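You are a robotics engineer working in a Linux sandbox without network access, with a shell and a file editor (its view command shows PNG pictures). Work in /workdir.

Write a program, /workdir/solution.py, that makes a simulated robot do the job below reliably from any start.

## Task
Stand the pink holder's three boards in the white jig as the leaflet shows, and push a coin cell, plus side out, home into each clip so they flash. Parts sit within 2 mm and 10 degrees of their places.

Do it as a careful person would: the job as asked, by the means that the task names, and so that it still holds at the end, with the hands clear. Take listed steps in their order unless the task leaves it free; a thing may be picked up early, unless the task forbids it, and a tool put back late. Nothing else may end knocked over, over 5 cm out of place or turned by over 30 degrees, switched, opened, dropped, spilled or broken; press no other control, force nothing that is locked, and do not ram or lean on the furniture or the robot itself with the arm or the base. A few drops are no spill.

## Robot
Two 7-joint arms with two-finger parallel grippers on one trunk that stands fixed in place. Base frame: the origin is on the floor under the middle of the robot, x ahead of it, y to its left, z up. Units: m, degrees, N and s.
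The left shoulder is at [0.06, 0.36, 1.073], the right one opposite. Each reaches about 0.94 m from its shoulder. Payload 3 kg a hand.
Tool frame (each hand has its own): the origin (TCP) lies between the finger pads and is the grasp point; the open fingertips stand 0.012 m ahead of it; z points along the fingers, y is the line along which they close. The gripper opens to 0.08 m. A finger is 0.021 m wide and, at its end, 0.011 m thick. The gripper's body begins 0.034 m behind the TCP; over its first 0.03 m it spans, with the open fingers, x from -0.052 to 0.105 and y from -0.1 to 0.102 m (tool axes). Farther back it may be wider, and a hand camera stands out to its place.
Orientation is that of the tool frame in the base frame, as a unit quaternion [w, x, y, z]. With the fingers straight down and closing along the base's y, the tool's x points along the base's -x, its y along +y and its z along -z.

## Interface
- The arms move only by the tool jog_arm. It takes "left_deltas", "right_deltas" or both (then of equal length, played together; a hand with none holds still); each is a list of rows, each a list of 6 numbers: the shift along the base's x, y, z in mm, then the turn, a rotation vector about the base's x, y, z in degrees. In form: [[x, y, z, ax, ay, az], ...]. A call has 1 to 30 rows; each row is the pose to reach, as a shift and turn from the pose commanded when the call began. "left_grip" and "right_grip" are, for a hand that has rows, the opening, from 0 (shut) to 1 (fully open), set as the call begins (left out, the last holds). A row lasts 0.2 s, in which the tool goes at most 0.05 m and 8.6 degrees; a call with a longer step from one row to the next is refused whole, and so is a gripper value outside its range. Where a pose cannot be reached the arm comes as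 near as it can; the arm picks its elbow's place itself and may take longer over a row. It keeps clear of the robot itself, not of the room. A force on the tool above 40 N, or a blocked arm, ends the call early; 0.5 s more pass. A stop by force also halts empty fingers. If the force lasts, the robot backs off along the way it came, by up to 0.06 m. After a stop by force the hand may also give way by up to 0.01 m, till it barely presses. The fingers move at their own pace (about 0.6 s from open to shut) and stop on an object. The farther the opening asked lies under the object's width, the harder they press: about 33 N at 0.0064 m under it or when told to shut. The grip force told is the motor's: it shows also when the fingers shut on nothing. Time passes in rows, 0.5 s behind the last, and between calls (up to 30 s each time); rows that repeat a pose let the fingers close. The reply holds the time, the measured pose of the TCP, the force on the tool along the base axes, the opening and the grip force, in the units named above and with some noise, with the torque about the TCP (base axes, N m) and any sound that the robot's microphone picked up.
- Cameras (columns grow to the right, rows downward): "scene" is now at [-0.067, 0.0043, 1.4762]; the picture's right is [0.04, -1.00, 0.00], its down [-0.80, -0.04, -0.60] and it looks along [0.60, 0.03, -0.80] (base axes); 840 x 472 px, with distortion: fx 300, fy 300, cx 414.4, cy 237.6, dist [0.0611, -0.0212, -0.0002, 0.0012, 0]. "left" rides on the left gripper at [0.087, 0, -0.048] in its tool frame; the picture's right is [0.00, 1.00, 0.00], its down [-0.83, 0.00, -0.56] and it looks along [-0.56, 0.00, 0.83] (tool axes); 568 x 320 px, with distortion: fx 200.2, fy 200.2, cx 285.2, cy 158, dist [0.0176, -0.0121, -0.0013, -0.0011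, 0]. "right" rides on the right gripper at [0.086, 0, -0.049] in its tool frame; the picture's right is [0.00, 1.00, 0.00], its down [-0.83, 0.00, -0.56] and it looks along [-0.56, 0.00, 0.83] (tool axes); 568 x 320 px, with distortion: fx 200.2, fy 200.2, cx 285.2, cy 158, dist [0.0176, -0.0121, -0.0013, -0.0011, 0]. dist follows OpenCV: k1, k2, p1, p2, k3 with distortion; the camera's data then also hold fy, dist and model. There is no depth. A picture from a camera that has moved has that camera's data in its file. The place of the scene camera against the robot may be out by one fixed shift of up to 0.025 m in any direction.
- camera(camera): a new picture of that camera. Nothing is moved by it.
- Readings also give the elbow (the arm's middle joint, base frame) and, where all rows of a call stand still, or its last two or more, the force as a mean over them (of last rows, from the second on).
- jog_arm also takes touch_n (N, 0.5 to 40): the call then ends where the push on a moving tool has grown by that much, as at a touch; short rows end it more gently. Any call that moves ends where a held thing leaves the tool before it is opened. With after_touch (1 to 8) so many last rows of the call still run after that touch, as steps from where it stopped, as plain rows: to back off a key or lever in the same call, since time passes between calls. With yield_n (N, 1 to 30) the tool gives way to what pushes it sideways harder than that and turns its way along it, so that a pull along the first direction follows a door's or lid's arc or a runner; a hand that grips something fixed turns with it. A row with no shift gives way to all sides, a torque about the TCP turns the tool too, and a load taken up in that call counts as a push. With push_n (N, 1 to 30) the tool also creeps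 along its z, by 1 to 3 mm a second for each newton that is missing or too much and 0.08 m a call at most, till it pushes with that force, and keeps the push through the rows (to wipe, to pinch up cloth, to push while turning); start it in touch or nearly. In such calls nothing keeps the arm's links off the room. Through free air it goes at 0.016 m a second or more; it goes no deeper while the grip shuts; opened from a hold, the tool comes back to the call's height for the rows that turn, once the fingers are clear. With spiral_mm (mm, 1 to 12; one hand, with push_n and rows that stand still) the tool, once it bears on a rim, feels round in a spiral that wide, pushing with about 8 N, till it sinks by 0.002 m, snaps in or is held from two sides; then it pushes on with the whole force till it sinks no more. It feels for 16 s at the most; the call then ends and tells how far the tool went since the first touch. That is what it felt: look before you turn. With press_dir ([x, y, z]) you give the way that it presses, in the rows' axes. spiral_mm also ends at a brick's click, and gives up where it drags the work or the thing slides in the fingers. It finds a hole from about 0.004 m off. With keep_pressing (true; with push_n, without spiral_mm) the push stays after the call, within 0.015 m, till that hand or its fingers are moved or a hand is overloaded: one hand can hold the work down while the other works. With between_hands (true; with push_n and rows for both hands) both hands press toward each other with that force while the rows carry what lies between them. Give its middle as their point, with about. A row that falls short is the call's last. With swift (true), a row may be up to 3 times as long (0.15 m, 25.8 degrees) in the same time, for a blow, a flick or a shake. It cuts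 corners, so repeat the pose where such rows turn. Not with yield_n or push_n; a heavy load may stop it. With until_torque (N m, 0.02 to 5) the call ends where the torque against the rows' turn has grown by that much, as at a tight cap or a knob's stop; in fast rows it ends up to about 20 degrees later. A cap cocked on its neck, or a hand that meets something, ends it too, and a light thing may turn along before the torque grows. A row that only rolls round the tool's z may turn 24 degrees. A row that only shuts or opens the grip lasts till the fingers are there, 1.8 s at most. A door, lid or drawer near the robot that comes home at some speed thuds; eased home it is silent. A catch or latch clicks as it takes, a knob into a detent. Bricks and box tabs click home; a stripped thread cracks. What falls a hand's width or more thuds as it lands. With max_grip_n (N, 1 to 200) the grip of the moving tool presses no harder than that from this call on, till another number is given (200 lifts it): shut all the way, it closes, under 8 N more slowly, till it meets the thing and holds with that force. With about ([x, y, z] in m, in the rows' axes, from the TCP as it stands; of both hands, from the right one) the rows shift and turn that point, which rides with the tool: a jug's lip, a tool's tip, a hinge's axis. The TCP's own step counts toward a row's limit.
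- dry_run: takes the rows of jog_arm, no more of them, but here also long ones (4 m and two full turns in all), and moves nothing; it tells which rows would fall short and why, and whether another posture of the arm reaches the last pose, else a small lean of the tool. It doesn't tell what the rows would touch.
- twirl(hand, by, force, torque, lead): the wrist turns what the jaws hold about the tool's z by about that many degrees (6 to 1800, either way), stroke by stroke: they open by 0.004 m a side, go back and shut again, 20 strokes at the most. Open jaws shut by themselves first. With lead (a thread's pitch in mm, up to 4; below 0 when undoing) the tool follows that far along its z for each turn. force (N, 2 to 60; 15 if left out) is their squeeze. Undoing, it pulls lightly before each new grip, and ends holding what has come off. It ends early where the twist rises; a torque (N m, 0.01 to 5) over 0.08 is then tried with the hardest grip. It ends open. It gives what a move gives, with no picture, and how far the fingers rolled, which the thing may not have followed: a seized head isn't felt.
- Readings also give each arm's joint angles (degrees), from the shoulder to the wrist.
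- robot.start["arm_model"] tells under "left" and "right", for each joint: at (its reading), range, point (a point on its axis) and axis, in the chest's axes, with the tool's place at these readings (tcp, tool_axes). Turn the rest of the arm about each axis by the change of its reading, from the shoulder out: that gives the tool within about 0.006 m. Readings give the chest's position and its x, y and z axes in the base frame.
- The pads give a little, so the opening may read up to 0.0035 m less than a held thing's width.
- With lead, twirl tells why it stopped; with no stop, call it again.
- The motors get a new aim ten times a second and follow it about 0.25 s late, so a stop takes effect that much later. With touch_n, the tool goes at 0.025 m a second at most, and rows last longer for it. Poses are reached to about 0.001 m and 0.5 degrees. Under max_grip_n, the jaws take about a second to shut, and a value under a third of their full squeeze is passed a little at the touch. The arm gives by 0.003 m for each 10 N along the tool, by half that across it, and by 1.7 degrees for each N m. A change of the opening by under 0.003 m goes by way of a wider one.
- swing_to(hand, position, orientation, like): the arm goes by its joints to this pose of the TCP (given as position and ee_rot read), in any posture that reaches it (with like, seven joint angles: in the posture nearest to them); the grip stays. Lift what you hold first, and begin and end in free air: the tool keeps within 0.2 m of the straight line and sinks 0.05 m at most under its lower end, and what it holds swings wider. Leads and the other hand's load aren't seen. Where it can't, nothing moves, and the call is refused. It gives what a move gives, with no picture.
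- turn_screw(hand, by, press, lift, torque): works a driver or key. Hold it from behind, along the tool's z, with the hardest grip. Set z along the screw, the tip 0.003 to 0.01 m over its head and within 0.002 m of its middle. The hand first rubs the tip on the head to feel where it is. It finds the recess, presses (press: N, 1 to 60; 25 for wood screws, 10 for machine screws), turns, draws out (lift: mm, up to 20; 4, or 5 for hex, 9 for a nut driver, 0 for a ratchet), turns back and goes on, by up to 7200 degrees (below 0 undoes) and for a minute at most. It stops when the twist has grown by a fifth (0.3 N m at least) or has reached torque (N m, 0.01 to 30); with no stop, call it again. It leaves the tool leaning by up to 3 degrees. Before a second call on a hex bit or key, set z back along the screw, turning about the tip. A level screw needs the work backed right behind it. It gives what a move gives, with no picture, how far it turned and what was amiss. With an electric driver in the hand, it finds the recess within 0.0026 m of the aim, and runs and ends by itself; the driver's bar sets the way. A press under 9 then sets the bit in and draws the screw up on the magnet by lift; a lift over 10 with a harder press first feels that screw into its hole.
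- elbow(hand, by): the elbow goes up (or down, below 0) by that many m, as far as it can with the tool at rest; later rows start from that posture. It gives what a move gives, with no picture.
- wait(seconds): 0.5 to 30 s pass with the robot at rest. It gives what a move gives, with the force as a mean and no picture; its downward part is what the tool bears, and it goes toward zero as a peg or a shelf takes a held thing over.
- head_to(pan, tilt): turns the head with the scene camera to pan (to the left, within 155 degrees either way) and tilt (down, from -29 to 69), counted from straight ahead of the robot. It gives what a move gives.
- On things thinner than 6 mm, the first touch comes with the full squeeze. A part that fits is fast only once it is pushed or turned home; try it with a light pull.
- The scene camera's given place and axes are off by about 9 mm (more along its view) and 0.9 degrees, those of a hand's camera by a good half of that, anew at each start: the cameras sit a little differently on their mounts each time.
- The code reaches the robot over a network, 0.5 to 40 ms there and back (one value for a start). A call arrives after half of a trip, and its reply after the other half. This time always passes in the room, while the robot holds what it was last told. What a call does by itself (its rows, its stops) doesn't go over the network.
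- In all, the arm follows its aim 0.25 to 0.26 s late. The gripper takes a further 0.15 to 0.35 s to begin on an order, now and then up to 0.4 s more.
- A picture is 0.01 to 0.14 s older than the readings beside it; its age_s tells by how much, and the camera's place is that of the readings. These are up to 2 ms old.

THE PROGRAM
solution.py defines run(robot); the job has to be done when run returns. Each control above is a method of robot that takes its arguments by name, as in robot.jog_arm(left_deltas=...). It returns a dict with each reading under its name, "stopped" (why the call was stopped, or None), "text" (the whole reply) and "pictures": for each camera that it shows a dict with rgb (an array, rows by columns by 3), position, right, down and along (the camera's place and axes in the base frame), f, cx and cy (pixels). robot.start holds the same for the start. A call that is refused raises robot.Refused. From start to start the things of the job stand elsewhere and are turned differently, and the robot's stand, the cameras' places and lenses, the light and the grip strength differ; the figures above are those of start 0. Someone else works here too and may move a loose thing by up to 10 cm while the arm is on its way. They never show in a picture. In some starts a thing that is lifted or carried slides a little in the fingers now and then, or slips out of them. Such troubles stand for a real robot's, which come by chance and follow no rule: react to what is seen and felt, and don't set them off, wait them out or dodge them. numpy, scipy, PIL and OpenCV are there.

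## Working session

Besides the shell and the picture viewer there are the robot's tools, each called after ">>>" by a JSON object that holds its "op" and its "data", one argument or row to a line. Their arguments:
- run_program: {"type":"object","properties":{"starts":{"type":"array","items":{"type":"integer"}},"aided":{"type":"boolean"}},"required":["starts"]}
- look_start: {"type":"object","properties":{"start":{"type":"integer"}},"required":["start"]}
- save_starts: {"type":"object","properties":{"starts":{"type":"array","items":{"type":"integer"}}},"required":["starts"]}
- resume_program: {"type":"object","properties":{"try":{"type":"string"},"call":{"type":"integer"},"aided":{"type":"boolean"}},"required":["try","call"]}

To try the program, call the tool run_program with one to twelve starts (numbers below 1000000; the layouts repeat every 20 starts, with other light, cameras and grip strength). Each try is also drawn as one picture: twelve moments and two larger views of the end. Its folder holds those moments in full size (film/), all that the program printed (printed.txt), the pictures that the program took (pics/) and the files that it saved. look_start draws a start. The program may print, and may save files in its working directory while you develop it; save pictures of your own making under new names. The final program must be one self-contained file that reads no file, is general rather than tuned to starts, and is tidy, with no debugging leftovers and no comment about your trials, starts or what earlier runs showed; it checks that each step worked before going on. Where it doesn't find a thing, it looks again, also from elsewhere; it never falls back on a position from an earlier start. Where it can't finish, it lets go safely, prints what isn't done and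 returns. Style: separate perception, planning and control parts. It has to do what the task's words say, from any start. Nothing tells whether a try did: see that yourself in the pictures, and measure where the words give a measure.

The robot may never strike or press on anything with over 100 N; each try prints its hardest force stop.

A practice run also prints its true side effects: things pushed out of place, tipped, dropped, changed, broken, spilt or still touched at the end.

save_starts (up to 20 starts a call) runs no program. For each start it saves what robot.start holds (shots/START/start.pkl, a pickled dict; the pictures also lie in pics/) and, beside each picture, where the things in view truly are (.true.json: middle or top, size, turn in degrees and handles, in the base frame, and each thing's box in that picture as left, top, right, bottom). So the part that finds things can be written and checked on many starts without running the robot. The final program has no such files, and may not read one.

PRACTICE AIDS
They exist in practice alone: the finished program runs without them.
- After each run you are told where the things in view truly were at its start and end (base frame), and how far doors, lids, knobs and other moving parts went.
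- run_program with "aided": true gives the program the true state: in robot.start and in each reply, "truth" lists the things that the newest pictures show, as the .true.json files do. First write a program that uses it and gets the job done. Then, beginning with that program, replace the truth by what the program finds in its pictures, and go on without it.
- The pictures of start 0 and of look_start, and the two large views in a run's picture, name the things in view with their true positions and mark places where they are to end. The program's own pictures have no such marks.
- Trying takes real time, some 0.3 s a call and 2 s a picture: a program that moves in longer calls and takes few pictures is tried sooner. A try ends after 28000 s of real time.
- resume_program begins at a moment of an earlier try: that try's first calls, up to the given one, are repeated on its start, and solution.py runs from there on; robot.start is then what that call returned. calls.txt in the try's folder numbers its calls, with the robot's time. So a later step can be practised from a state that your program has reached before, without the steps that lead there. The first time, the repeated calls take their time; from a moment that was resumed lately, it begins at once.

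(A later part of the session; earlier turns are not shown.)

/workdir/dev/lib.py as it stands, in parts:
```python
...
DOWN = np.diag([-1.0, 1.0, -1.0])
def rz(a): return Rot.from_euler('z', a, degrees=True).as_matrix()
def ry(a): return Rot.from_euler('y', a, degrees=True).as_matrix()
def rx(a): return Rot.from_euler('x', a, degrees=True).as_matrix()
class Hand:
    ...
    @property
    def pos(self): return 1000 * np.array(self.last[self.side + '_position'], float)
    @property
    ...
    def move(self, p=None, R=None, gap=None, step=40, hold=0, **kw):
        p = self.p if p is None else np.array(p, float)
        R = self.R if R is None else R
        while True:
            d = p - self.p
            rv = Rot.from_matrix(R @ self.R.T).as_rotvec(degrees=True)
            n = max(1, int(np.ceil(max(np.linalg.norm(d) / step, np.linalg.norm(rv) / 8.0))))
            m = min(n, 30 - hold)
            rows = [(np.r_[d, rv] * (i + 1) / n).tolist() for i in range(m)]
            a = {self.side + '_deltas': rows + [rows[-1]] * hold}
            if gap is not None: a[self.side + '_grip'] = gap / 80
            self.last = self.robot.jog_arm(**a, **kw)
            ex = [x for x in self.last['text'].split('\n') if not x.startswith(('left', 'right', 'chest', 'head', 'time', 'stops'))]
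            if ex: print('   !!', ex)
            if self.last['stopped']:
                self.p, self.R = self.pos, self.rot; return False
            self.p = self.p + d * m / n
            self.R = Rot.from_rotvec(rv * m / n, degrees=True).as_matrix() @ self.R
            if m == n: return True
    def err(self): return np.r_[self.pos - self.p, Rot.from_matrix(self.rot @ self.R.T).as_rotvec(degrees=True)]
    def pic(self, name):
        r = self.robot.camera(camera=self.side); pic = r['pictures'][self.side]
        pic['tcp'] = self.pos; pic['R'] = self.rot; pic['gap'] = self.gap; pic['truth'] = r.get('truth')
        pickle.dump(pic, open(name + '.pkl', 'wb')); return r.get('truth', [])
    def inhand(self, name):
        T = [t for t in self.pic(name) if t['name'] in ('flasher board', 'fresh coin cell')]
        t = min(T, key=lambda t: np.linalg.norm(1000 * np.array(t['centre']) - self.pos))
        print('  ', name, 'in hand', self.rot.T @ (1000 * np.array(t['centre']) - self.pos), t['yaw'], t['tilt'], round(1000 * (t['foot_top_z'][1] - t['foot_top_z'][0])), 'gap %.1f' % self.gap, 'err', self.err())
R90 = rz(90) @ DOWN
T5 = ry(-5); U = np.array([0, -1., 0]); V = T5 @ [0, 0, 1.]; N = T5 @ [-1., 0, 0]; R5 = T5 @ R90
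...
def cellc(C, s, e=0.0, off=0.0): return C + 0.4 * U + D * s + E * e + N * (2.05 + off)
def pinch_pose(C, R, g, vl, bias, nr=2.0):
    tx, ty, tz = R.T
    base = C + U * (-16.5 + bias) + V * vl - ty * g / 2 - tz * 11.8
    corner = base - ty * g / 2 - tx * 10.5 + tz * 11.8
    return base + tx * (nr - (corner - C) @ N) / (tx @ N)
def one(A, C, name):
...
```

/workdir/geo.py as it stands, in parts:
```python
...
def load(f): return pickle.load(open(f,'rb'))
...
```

View /workdir/tmp/a.png

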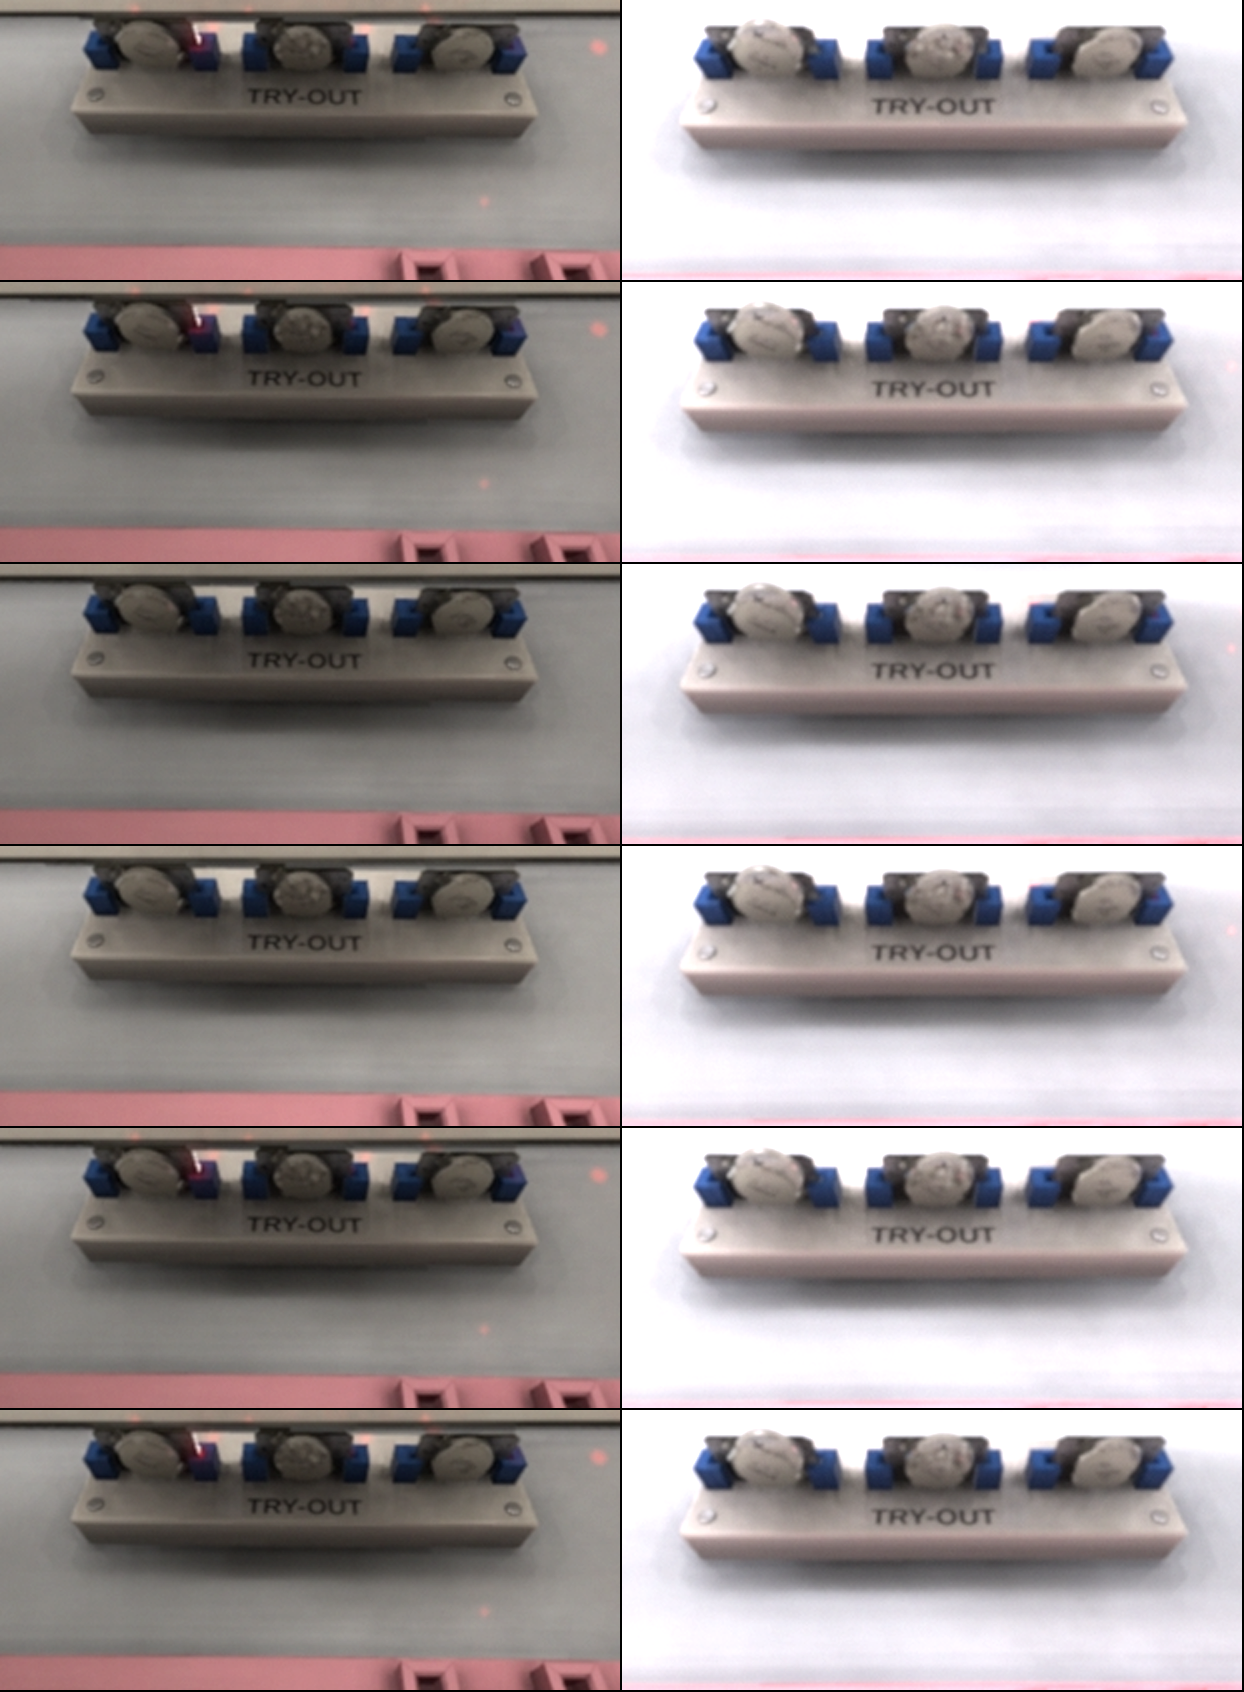

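```bash
cd /workdir; cat > dev/p0_head.py <<'EOF'
"""Stand three flasher boards in the try-out jig and push a coin cell home into each clip.

Lengths are in mm and angles in degrees, except where the robot's interface is called.
The file has four parts: the shapes of the things, perception, planning and control.
"""
from dataclasses import dataclass

import cv2
import numpy as np
from scipy.ndimage import gaussian_filter, map_coordinates
from scipy.optimize import least_squares
from scipy.spatial.transform import Rotation

X, Y, Z = np.eye(3)


def turn(axis, degrees):
    return Rotation.from_rotvec(np.multiply(axis, degrees), degrees=True).as_matrix()


class Trouble(Exception):
    """A step did not work."""


# ======================================================================================
# Shapes. A fixture's frame lies on the table under its middle, x away from the robot.
# ======================================================================================

USUAL_TABLE_HEIGHT = 750.0          # first guess only; the survey measures it

HOLDER_SIZE = (51.4, 279.4, 7.6)
BOARD_POCKETS = (-35.0, -75.0, -115.0)
CELL_POCKETS = (115.0, 70.0, 25.0)
BOARD_POCKET_SIZE = (43.3, 14.8, 16.8)
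CELL_POCKET_SIZE = (11.8, 28.3, 15.1)

JIG_SIZE = (47.1, 164.6, 15.8)
SLOTS = (56.2, 0.0, -56.2)
POST_SIZE = (9.8, 8.6, 26.2)
POSTS = tuple(slot + side * 18.7 for slot in SLOTS for side in (1, -1))


def box(y, size, foot=0.0):
    """Lowest and highest corner of a box on a fixture's long axis; size ends with its top."""
    return np.array([[-size[0] / 2, y - size[1] / 2, foot], [size[0] / 2, y + size[1] / 2, size[2]]])


HOLDER_BOXES = ([box(0, HOLDER_SIZE)]
                + [box(y, BOARD_POCKET_SIZE, HOLDER_SIZE[2]) for y in BOARD_POCKETS]
                + [box(y, CELL_POCKET_SIZE, HOLDER_SIZE[2]) for y in CELL_POCKETS])
HOLDER_CONTENTS = ([box(y, (34, 6, 29), 17) for y in BOARD_POCKETS]
                   + [box(y, (3, 20, 28), 15) for y in CELL_POCKETS])
JIG_BOXES = [box(0, JIG_SIZE)] + [box(y, POST_SIZE, JIG_SIZE[2]) for y in POSTS]


@dataclass
class Frame:
    origin: np.ndarray
    axes: np.ndarray

    @staticmethod
    def on_table(x, y, yaw, height):
        return Frame(np.array([x, y, height], float), turn(Z, yaw))

    def point(self, *local):
        return self.outward(np.array(local, float))

    def outward(self, points):
        return points @ self.axes.T + self.origin

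    def inward(self, points):
        return (points - self.origin) @ self.axes


EOF
cat > dev/p1_see.py <<'EOF'
# ======================================================================================
# Perception
# ======================================================================================

class View:
    """A picture with its camera. The mount is the camera's error: shift and turn, in its own axes."""

    def __init__(self, picture, mount=np.zeros(6)):
        self.rgb = gaussian_filter(picture['rgb'].astype(np.float32), (0.5, 0.5, 0))
        self.told = Frame(1000 * np.array(picture['position'], float),
                          np.array([picture['right'], picture['down'], picture['along']], float).T)
        self.focal = np.array([picture['f'], picture.get('fy', picture['f'])], float)
        self.middle = np.array([picture['cx'], picture['cy']], float)
        self.dist = np.array(picture.get('dist', np.zeros(5)), float)
        self.remount(mount)

    def remount(self, mount):
        self.camera = Frame(self.told.outward(mount[:3]), self.told.axes @ turn(mount[3:], 1))
        return self

    def project(self, points):
        """Pixels of points; those outside the lens's field land far off the picture."""
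        seen = self.camera.inward(np.asarray(points, float))
        x, y = np.moveaxis(seen[..., :2] / np.maximum(seen[..., 2:], 1e-3), -1, 0)
        k1, k2, p1, p2, k3 = self.dist
        r = np.minimum(x * x + y * y, 4.0)
        gain = 1 + r * (k1 + r * (k2 + r * k3))
        bent = np.stack([x * gain + 2 * p1 * x * y + p2 * (r + 2 * x * x),
                         y * gain + 2 * p2 * x * y + p1 * (r + 2 * y * y)], -1)
        return np.where(r[..., None] < 4, bent * self.focal + self.middle, -1000.0)

    def on_level(self, pixels, height):
        """Where the rays of these pixels meet a level plane."""
        flat = (np.asarray(pixels, float).reshape(-1, 1, 2) - self.middle) / self.focal
        flat = cv2.undistortPoints(flat, np.eye(3), self.dist).reshape(-1, 2)
        rays = np.c_[flat, np.ones(len(flat))] @ self.camera.axes.T
        return self.camera.origin + rays * (height - self.camera.origin[2]) / np.minimum(rays[:, 2:], -1e-3)

    def holds(self, pixels, margin=4):
        size = np.array(self.rgb.shape[1::-1])
        return np.all((pixels >= margin) & (pixels < size - margin), -1)

    def colours(self, pixels):
        where = [pixels[..., 1], pixels[..., 0]]
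        return np.stack([map_coordinates(self.rgb[..., c], where, order=3, mode='nearest')
                         for c in range(3)], -1)

    def colours_at(self, points):
        return self.colours(self.project(points))


def is_pink(rgb):
    r, g, b = np.moveaxis(rgb, -1, 0)
    return (r > 1.35 * g + 4) & (r < 3.0 * g) & (b > 0.97 * g) & (r > 1.1 * b)


def is_blue(rgb):
    r, g, b = np.moveaxis(rgb, -1, 0)
    return (b > 1.45 * r + 6) & (b > 1.15 * g)


def find_holder(view, table):
    """x, y and yaw of the pink patch that has the holder's size, or None."""
    mask = cv2.morphologyEx(is_pink(view.rgb).astype(np.uint8), cv2.MORPH_CLOSE, np.ones((3, 3)))
    best, best_misfit = None, 1.0
    for outline in cv2.findContours(mask, cv2.RETR_EXTERNAL, cv2.CHAIN_APPROX_NONE)[0]:
        if len(outline) < 60:
            continue
        points = view.on_level(outline, table + HOLDER_SIZE[2])[:, :2].astype(np.float32)
        middle, (width, length), yaw = cv2.minAreaRect(points)
        if width > length:
            width, length, yaw = length, width, yaw + 90
        misfit = max(abs(length / HOLDER_SIZE[1] - 1) / 0.12, abs(width / HOLDER_SIZE[0] - 1) / 0.5)
        if misfit < best_misfit:
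            best, best_misfit = np.array([*middle, (yaw + 90) % 180 - 90]), misfit
    return best


def blue_blobs(view):
    _, _, stats, middles = cv2.connectedComponentsWithStats(is_blue(view.rgb).astype(np.uint8))
    corner, size, area = stats[1:, :2], stats[1:, 2:4], stats[1:, 4]
    whole = view.holds(corner, 1) & view.holds(corner + size, 1)
    return middles[1:][whole & (area > 20)]


def post_middles(jig):
    return jig.outward(np.array([[0, y, (JIG_SIZE[2] + POST_SIZE[2]) / 2] for y in POSTS]))


def find_jig(view, table):
    """x, y and yaw of the row of six blue posts, or None."""
    blobs = blue_blobs(view)
    if len(blobs) < len(POSTS):
        return None
    points = view.on_level(blobs, table + (JIG_SIZE[2] + POST_SIZE[2]) / 2)[:, :2]
    span = POSTS[0] - POSTS[-1]
    best, best_misfit = None, 1.0
    for left in points:
        for right in points[points[:, 1] < left[1]]:
            row = (left + right) / 2 + np.outer(POSTS, left - right) / span
            off = np.linalg.norm(row[:, None] - points, axis=2).min(1).max()
            misfit = max(off / 4.0, abs(np.linalg.norm(left - right) / span - 1) / 0.1)
            if misfit < best_misfit:
                yaw = np.degrees(np.arctan2(right[0] - left[0], left[1] - right[1]))
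                best, best_misfit = np.array([*(left + right) / 2, yaw]), misfit
    return best


def match_posts(view, jig):
    """Numbers and pixels of the posts in a view whose camera may be some mm out."""
    blobs, posts = blue_blobs(view), post_middles(jig)
    best = np.zeros(0, int), np.zeros((0, 2))
    if len(blobs) == 0:
        return best
    points = view.on_level(blobs, posts[0, 2])
    shifts = (points[:, None] - posts).reshape(-1, 3)
    for shift in sorted(shifts[np.linalg.norm(shifts, axis=1) < 30], key=np.linalg.norm):
        off = np.linalg.norm((posts + shift)[:, None] - points, axis=2)
        found = np.flatnonzero(off.min(1) < 7)
        if len(found) > max(3, len(best[0])):
            best = found, blobs[off.argmin(1)[found]]
    return best


def edge_samples(boxes):
    """Points on the top and upright edges of boxes, with the edge's direction at each."""
    points, directions = [], []
    for low, high in boxes:
        size = high - low
        for axis in range(3):
            count = int(np.clip(size[axis] / 2.5, 3, 24))
            inset = 0.2 if count < 6 else 0.08
            for corner in np.ndindex(2, 2, 2):
                if corner[axis] == 0 and (axis == 2 or corner[2] == 1):
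                    part = np.tile(np.array(corner, float), (count, 1))
                    part[:, axis] = np.linspace(inset, 1 - inset, count)
                    points.append(low + size * part)
                    directions.append(np.tile(np.eye(3)[axis], (count, 1)))
    return np.vstack(points), np.vstack(directions)


def unhidden(eye, points, boxes):
    free = np.ones(len(points), bool)
    rays = points - eye + 1e-9
    for low, high in boxes:
        a, b = (low + 0.05 - eye) / rays, (high - 0.05 - eye) / rays
        enter, leave = np.minimum(a, b).max(1), np.maximum(a, b).min(1)
        free &= ~((enter < leave) & (enter < 1) & (leave > 0))
    return free


def measure_edges(view, frame, boxes, contents, reach):
    """Finds a fixture's edges within some pixels of where they are expected.

    Gives the points in the fixture's frame, the pixels found, the edges' normals and weights.
    """
    points, directions = edge_samples(boxes)
    pixels = view.project(frame.outward(points))
    along = view.project(frame.outward(points + directions)) - pixels
    length = np.linalg.norm(along, axis=1)
    below_fingers = pixels[:, 1] < view.middle[1] + 45
    use = (view.holds(pixels) & below_fingers & (length > 0.2)
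           & unhidden(frame.inward(view.camera.origin), points, boxes + contents))
    points, pixels = points[use], pixels[use]
    normals = along[use][:, ::-1] * [-1, 1] / length[use, None]
    steps = np.arange(-reach - 0.5, reach + 0.51, 0.25)
    profile = view.colours(pixels[:, None] + normals[:, None] * steps[:, None])
    contrast = np.linalg.norm(profile[:, 4:] - profile[:, :-4], axis=-1)
    peak = contrast.argmax(1)
    inner = np.clip(peak, 1, contrast.shape[1] - 2)
    before, at, after = (contrast[np.arange(len(peak)), inner + k] for k in (-1, 0, 1))
    offset = steps[inner + 2] + 0.125 * (before - after) / (before - 2 * at + after - 1e-9)
    good = (peak == inner) & (at > 8)
    return points[good], (pixels + normals * offset[:, None])[good], normals[good], np.minimum(at[good] / 30, 1)


@dataclass
class Site:
    """The hand camera's mount and the places of the two fixtures."""
    mount: np.ndarray
    holder: Frame
    jig: Frame

    @staticmethod
    def of(numbers):
        table = numbers[12]
        return Site(numbers[:6], Frame.on_table(*numbers[6:9], table), Frame.on_table(*numbers[9:12], table))


def fit_site(views, holder, jig, table):
    """Fits mount, holder, jig and table height to views from all round; the first is an overview."""
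    numbers = np.r_[np.zeros(6), holder, jig, table]
    matches = [match_posts(view, Site.of(numbers).jig) for view in views]
    if sum(len(found) > 0 for found, _ in matches) < 4:
        raise Trouble('the jig shows in too few pictures')

    def post_errors(trial):
        site = Site.of(trial)
        posts = post_middles(site.jig)
        errors = [(view.remount(site.mount).project(posts[found]) - pixels).ravel()
                  for view, (found, pixels) in zip(views, matches)]
        return np.concatenate(errors + [trial[3:6], trial[6:9] - holder])

    numbers = least_squares(post_errors, numbers, loss='soft_l1').x
    holder = find_holder(views[0].remount(numbers[:6]), numbers[12])
    if holder is None:
        raise Trouble('the holder does not show in the overview')
    numbers[6:9] = holder

    for reach in (5, 3, 2, 1.5, 1.25):
        site = Site.of(numbers)
        edges = [(measure_edges(view.remount(site.mount), site.holder, HOLDER_BOXES, HOLDER_CONTENTS, reach),
                  measure_edges(view, site.jig, JIG_BOXES, [], reach)) for view in views]

        def edge_errors(trial):
            site = Site.of(trial)
            errors = []
            for view, both in zip(views, edges):
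                view.remount(site.mount)
                for frame, (points, pixels, normals, weights) in zip((site.holder, site.jig), both):
                    errors.append(((view.project(frame.outward(points)) - pixels) * normals).sum(1) * weights)
            return np.concatenate(errors)

        fit = least_squares(edge_errors, numbers, loss='cauchy', f_scale=max(0.3, reach / 5), max_nfev=15)
        numbers = fit.x
    if len(fit.fun) < 150 * len(views) or np.median(abs(fit.fun)) > 0.35:
        raise Trouble('holder and jig do not fit the pictures')
    site = Site.of(numbers)
    site.fit = fit  #DEV
    for view in views:
        view.remount(site.mount)
    return site


EOF
cat > dev/t_site.py <<'EOF'
import sys, pickle, time, glob, re
exec(open('dev/p0_head.py').read()); exec(open('dev/p1_see.py').read())
np.set_printoptions(precision=2, suppress=True, linewidth=200)
def L(f): return pickle.load(open(f, 'rb'))
if __name__ == '__main__':
  for d in sys.argv[1:]:
    t = time.time()
    views = [View(L(f)) for f in sorted(glob.glob(d + '/v[0-9].pkl'))]
    h, j = find_holder(views[0], 750), find_jig(views[0], 750); print(d, h, j, [len(match_posts(v, Frame.on_table(*j, 750))[0]) for v in views])
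    s = fit_site(views, h, j, 750)
    print('   ', s.fit.x, len(s.fit.fun), np.median(abs(s.fit.fun)).round(3), round(time.time() - t, 1))
EOF
python dev/t_site.py runs/044_start4 runs/044_start8
cat > dev/t_scene.py <<'EOF'
exec(open('dev/t_site.py').read().split("if __name__")[0])
import json
for s in range(20):
    st = L('shots/%d/start.pkl' % s)
    d = json.load(open(glob.glob('shots/%d/pics/*scene.true.json' % s)[0])); d = d if isinstance(d, list) else d.get('things', d)
    c = 1000 * np.mean([t['centre'] for t in d if 'cell' in t['name']], 0) - [0, 70, 0]
    h = find_holder(View(st['pictures']['scene']), 750)
    print(s, None if h is None else h - [c[0], c[1], 0], end=' | ')
EOF
python dev/t_scene.py
```

```text
runs/044_start4 [360.85  68.62  -0.08] [458.9   67.51  -0.47] [6, 6, 6, 6, 4, 6, 6, 5, 6]
    [ -0.85  -2.29   2.53   0.24  -0.38  -0.43 359.72  64.67   0.01 454.58  64.68   0.03 748.68] 3012 0.155 4.3
runs/044_start8 [352.68 164.96   0.23] [451.91 164.91   0.15] [6, 6, 6, 6, 4, 6, 6, 5, 5]
    [  2.2    0.63  11.03  -0.4   -0.48  -0.11 359.99 164.92   0.12 454.89 165.02   0.14 749.09] 2950 0.187 4.6
0 [13.33 20.63  2.54] | 1 [ 19.91 -13.87  -0.02] | 2 [-3.37  3.14  0.54] | 3 [-8.53 -9.38  0.04] | 4 [-4.5   5.46  0.4 ] | 5 [-10.08  21.97  -0.59] | 6 [ 9.85  8.17 -0.42] | 7 [ 14.21 -10.34   0.58] | 8 [ 2.73  3.12 -0.02] | 9 [-9.19  0.33  0.38] | 10 [ 5.63 16.49  0.32] | 11 [-2.23 10.27  0.33] | 12 [22.03  4.08  0.22] | 13 [-10.21   0.7   -0.23] | 14 [-10.3   -6.27  -1.26] | 15 [-0.05 -9.92  0.08] | 16 [-5.87 -3.6   1.36] | 17 [12.29 -8.55  0.64] | 18 [-14.96  11.58   0.4 ] | 19 [26.39 -7.    0.  ] | 
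```

```bash
cd /workdir; cat > dev/t_leaf.py <<'EOF'
exec(open('dev/t_site.py').read().split("if __name__")[0])
for d, m in (('runs/044_start4', [-0.85, -2.29, 2.53, 0.24, -0.38, -0.43]), ('runs/044_start8', [2.2, 0.63, 11.03, -0.4, -0.48, -0.11])):
    vs = [View(L(d + '/v%d.pkl' % i), np.array(m)) for i in (0, 1, 3)]
    jy = 65 if '4' in d[-1] else 165; best = []
    for x0 in np.arange(480, 560, 1.0):
        for a in np.arange(10, 50, 1.0):
            t, y = np.meshgrid(np.arange(5, 90, 2.), np.r_[np.arange(-190, -150, 2.), np.arange(-50, 50, 2.), np.arange(150, 190, 2.)] + jy)
            P = np.stack([x0 + t * np.sin(np.radians(a)), y, 750 + t * np.cos(np.radians(a))], -1)
            c = []
            for v in vs:
                p = v.project(P); c.append(map_coordinates(v.rgb[..., 0], [p[..., 1], p[..., 0]], order=1, mode='nearest').ravel())
            best.append((np.corrcoef(c).sum(), x0, a))
    print(d, sorted(best)[-3:])
EOF
python dev/t_leaf.py
```

```text
runs/044_start4 [(np.float64(8.832072055102174), np.float64(503.0), np.float64(24.0)), (np.float64(8.83220941622963), np.float64(502.0), np.float64(25.0)), (np.float64(8.834313599535035), np.float64(500.0), np.float64(26.0))]
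runs/044_start8 [(np.float64(8.60693663809351), np.float64(520.0), np.float64(30.0)), (np.float64(8.607037385304363), np.float64(521.0), np.float64(29.0)), (np.float64(8.608876566632656), np.float64(521.0), np.float64(30.0))]
```

```bash
cd /workdir; python - <<'EOF'
s=open('dev/lib.py').read()
s=s.replace("""    def err(self)""","""    def settle(self, p, R=None, tol=0.5, **kw):
        p = np.array(p, float)
        self.move(p, R, hold=1, **kw)
        for k in range(4):
            e = self.pos - p
            if np.abs(e).max() < tol: break
            self.p = self.p + 0.55 * e
            self.move(p, hold=1)
    def err(self)""")
s=s.replace("if not x.startswith(('left', 'right', 'chest', 'head', 'time', 'stops'))]","if not x.startswith(('left', 'right', 'chest', 'head', 'time', 'stops')) and 'as much as was asked' not in x]")
open('dev/lib.py','w').write(s)
EOF
cp dev/lib.py solution.py; cat >> solution.py <<'EOF'
def run(robot):
    L = Hand(robot, 'left'); A = Hand(robot, 'right')
    cells = [t['centre'] for t in robot.start['truth'] if t['name'] == 'fresh coin cell']
    hx = 1000 * np.mean([c[0] for c in cells]); hy = 1000 * np.mean([c[1] for c in cells]) - 70
    hx, hy = 10 * round(hx / 10), 5 * round(hy / 5); print('holder', hx, hy)
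    L.move([420, hy + 500, 1080])
    A.move([hx + 60, hy - 60, 1030])
    views = [(0, 0, 0, 60, 0, 930), (0, 0, 0, 65, 0, 855), (0, 25, 0, 40, 0, 850), (0, -25, 0, 30, 0, 850), (-90, 0, 0, 45, 40, 850), (0, 0, 22, 50, 30, 860), (0, 0, -22, 50, -30, 860), (90, 0, 0, 45, -40, 850), (179.9, 0, 0, 28, 0, 855)]
    for i, (yaw, a, b, x, y, z) in enumerate(views):
        A.move([hx + x, hy + y, z], rx(b) @ ry(a) @ rz(yaw) @ DOWN, hold=2); A.pic('v%d' % i)
    A.move([hx, hy, 840], R90)
    A.move([hx - 10, hy + 70, 800], ry(-15) @ DOWN, hold=2); A.pic('cells')
    A.move([hx + 10, hy + 70, 820])
    for k, y in enumerate((-35, -75, -115)):
        A.move([hx + 25, hy + y, 805], DOWN, hold=2); A.pic('side%d' % k)
    slots = [np.array([hx + 94.8, hy + y, 776.3]) for y in (56.2, 0, -56.2)]
    for k, (y, yaw) in enumerate([(-35, 179.9), (-75, 0), (-115, 179.9)]):
        C = slots[k]
        A.move([hx, hy + y, 812], R90 if yaw else DOWN, gap=16); A.move(R=rz(yaw) @ DOWN)
        A.settle([hx, hy + y, 783], step=10)
        A.move(gap=0, hold=5, max_grip_n=200); A.inhand('b%dgrip' % k)
        A.move([hx, hy + y, 812], step=10, hold=1); A.inhand('b%dlift' % k)
        T = ry(-7); v = T @ Z; n = -T[:, 0]
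        p = C + [0.3, 0, 0] + v * 14.5 + n * 1.3
        A.move(p + v * 22, T @ R90)
        A.settle(p + v * 14, step=5); A.inhand('b%dover' % k)
        A.move(p + v * 4, step=2, touch_n=3); print('   down', UVN @ (A.pos - p), UVN @ A.force)
        A.move(gap=16, hold=4)
        A.move(p + v * 24, step=10, hold=1); print('   board', one(A, C, 'b%ddone' % k))
    for k, y in enumerate((115, 70, 25)):
        C = slots[k]
        def at(s, off): return cellc(C, s, 0.3, off) + V * 17
        A.move([hx, hy + y, 815], R90, gap=12)
        A.settle([hx, hy + y, 785], step=10)
        A.move(gap=0, hold=5, max_grip_n=200); A.inhand('c%dgrip' % k)
        A.move([hx, hy + y, 822], step=10, hold=1); A.inhand('c%dlift' % k)
        A.move(at(36, 3), R5)
        A.settle(at(21, 3), step=5); A.inhand('c%dover' % k)
        A.move(at(21, -0.4), hold=1)
        A.move(at(15, -0.4), step=1, hold=2); print('   in', BB @ (A.pos - at(0, 0)), BB @ A.force)
        A.move(at(14, 0.7), hold=1)
        A.move(gap=8, hold=4)
        A.move(A.p + V * 20, step=5)
        R = T5 @ rz(-12) @ DOWN
        g = 31; p = pinch_pose(C, R, g, 5.5, 1, 1.4)
        A.move(p + V * 30, R, gap=43, hold=2); print('   rest', one(A, C, 'c%drest' % k))
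        A.settle(p, step=5)
        for j in range(6):
            A.move(gap=0, max_grip_n=5, hold=8); g0 = A.gap; e0 = UVN @ (A.pos - pinch_pose(C, R, g0, 0, 0, 0))
            A.move(pinch_pose(C, R, g0 - 1, -2, 1, 1.4), step=1, hold=2); g = A.gap
            msg = '   stroke %.1f %s %.1f %s F %s' % (g0, e0, g, UVN @ (A.pos - pinch_pose(C, R, g, 0, 0, 0)), UVN @ A.force)
            A.move(pinch_pose(C, R, g, 0.5, 2.5, 1.4), hold=1)
            A.move(gap=g + 7, hold=3)
            A.settle(pinch_pose(C, R, g, np.clip(1.5 * (g - 25.7) + 2.5, 3, 5.5), 1, 1.4), tol=0.7); print(msg, one(A, C, 'c%ds%d' % (k, j)))
            if g0 < 26.2 and g < 26.2: break
        A.move(p + V * 30, step=10)
    A.move([hx + 30, hy, 830], R90, gap=80); A.move(R=rz(179.9) @ DOWN, hold=1)
    for j in range(6):
        A.pic('end%d' % j); A.move()
    A.move([hx + 30, hy, 950], R90)
EOF
```

```text
(no output)
```

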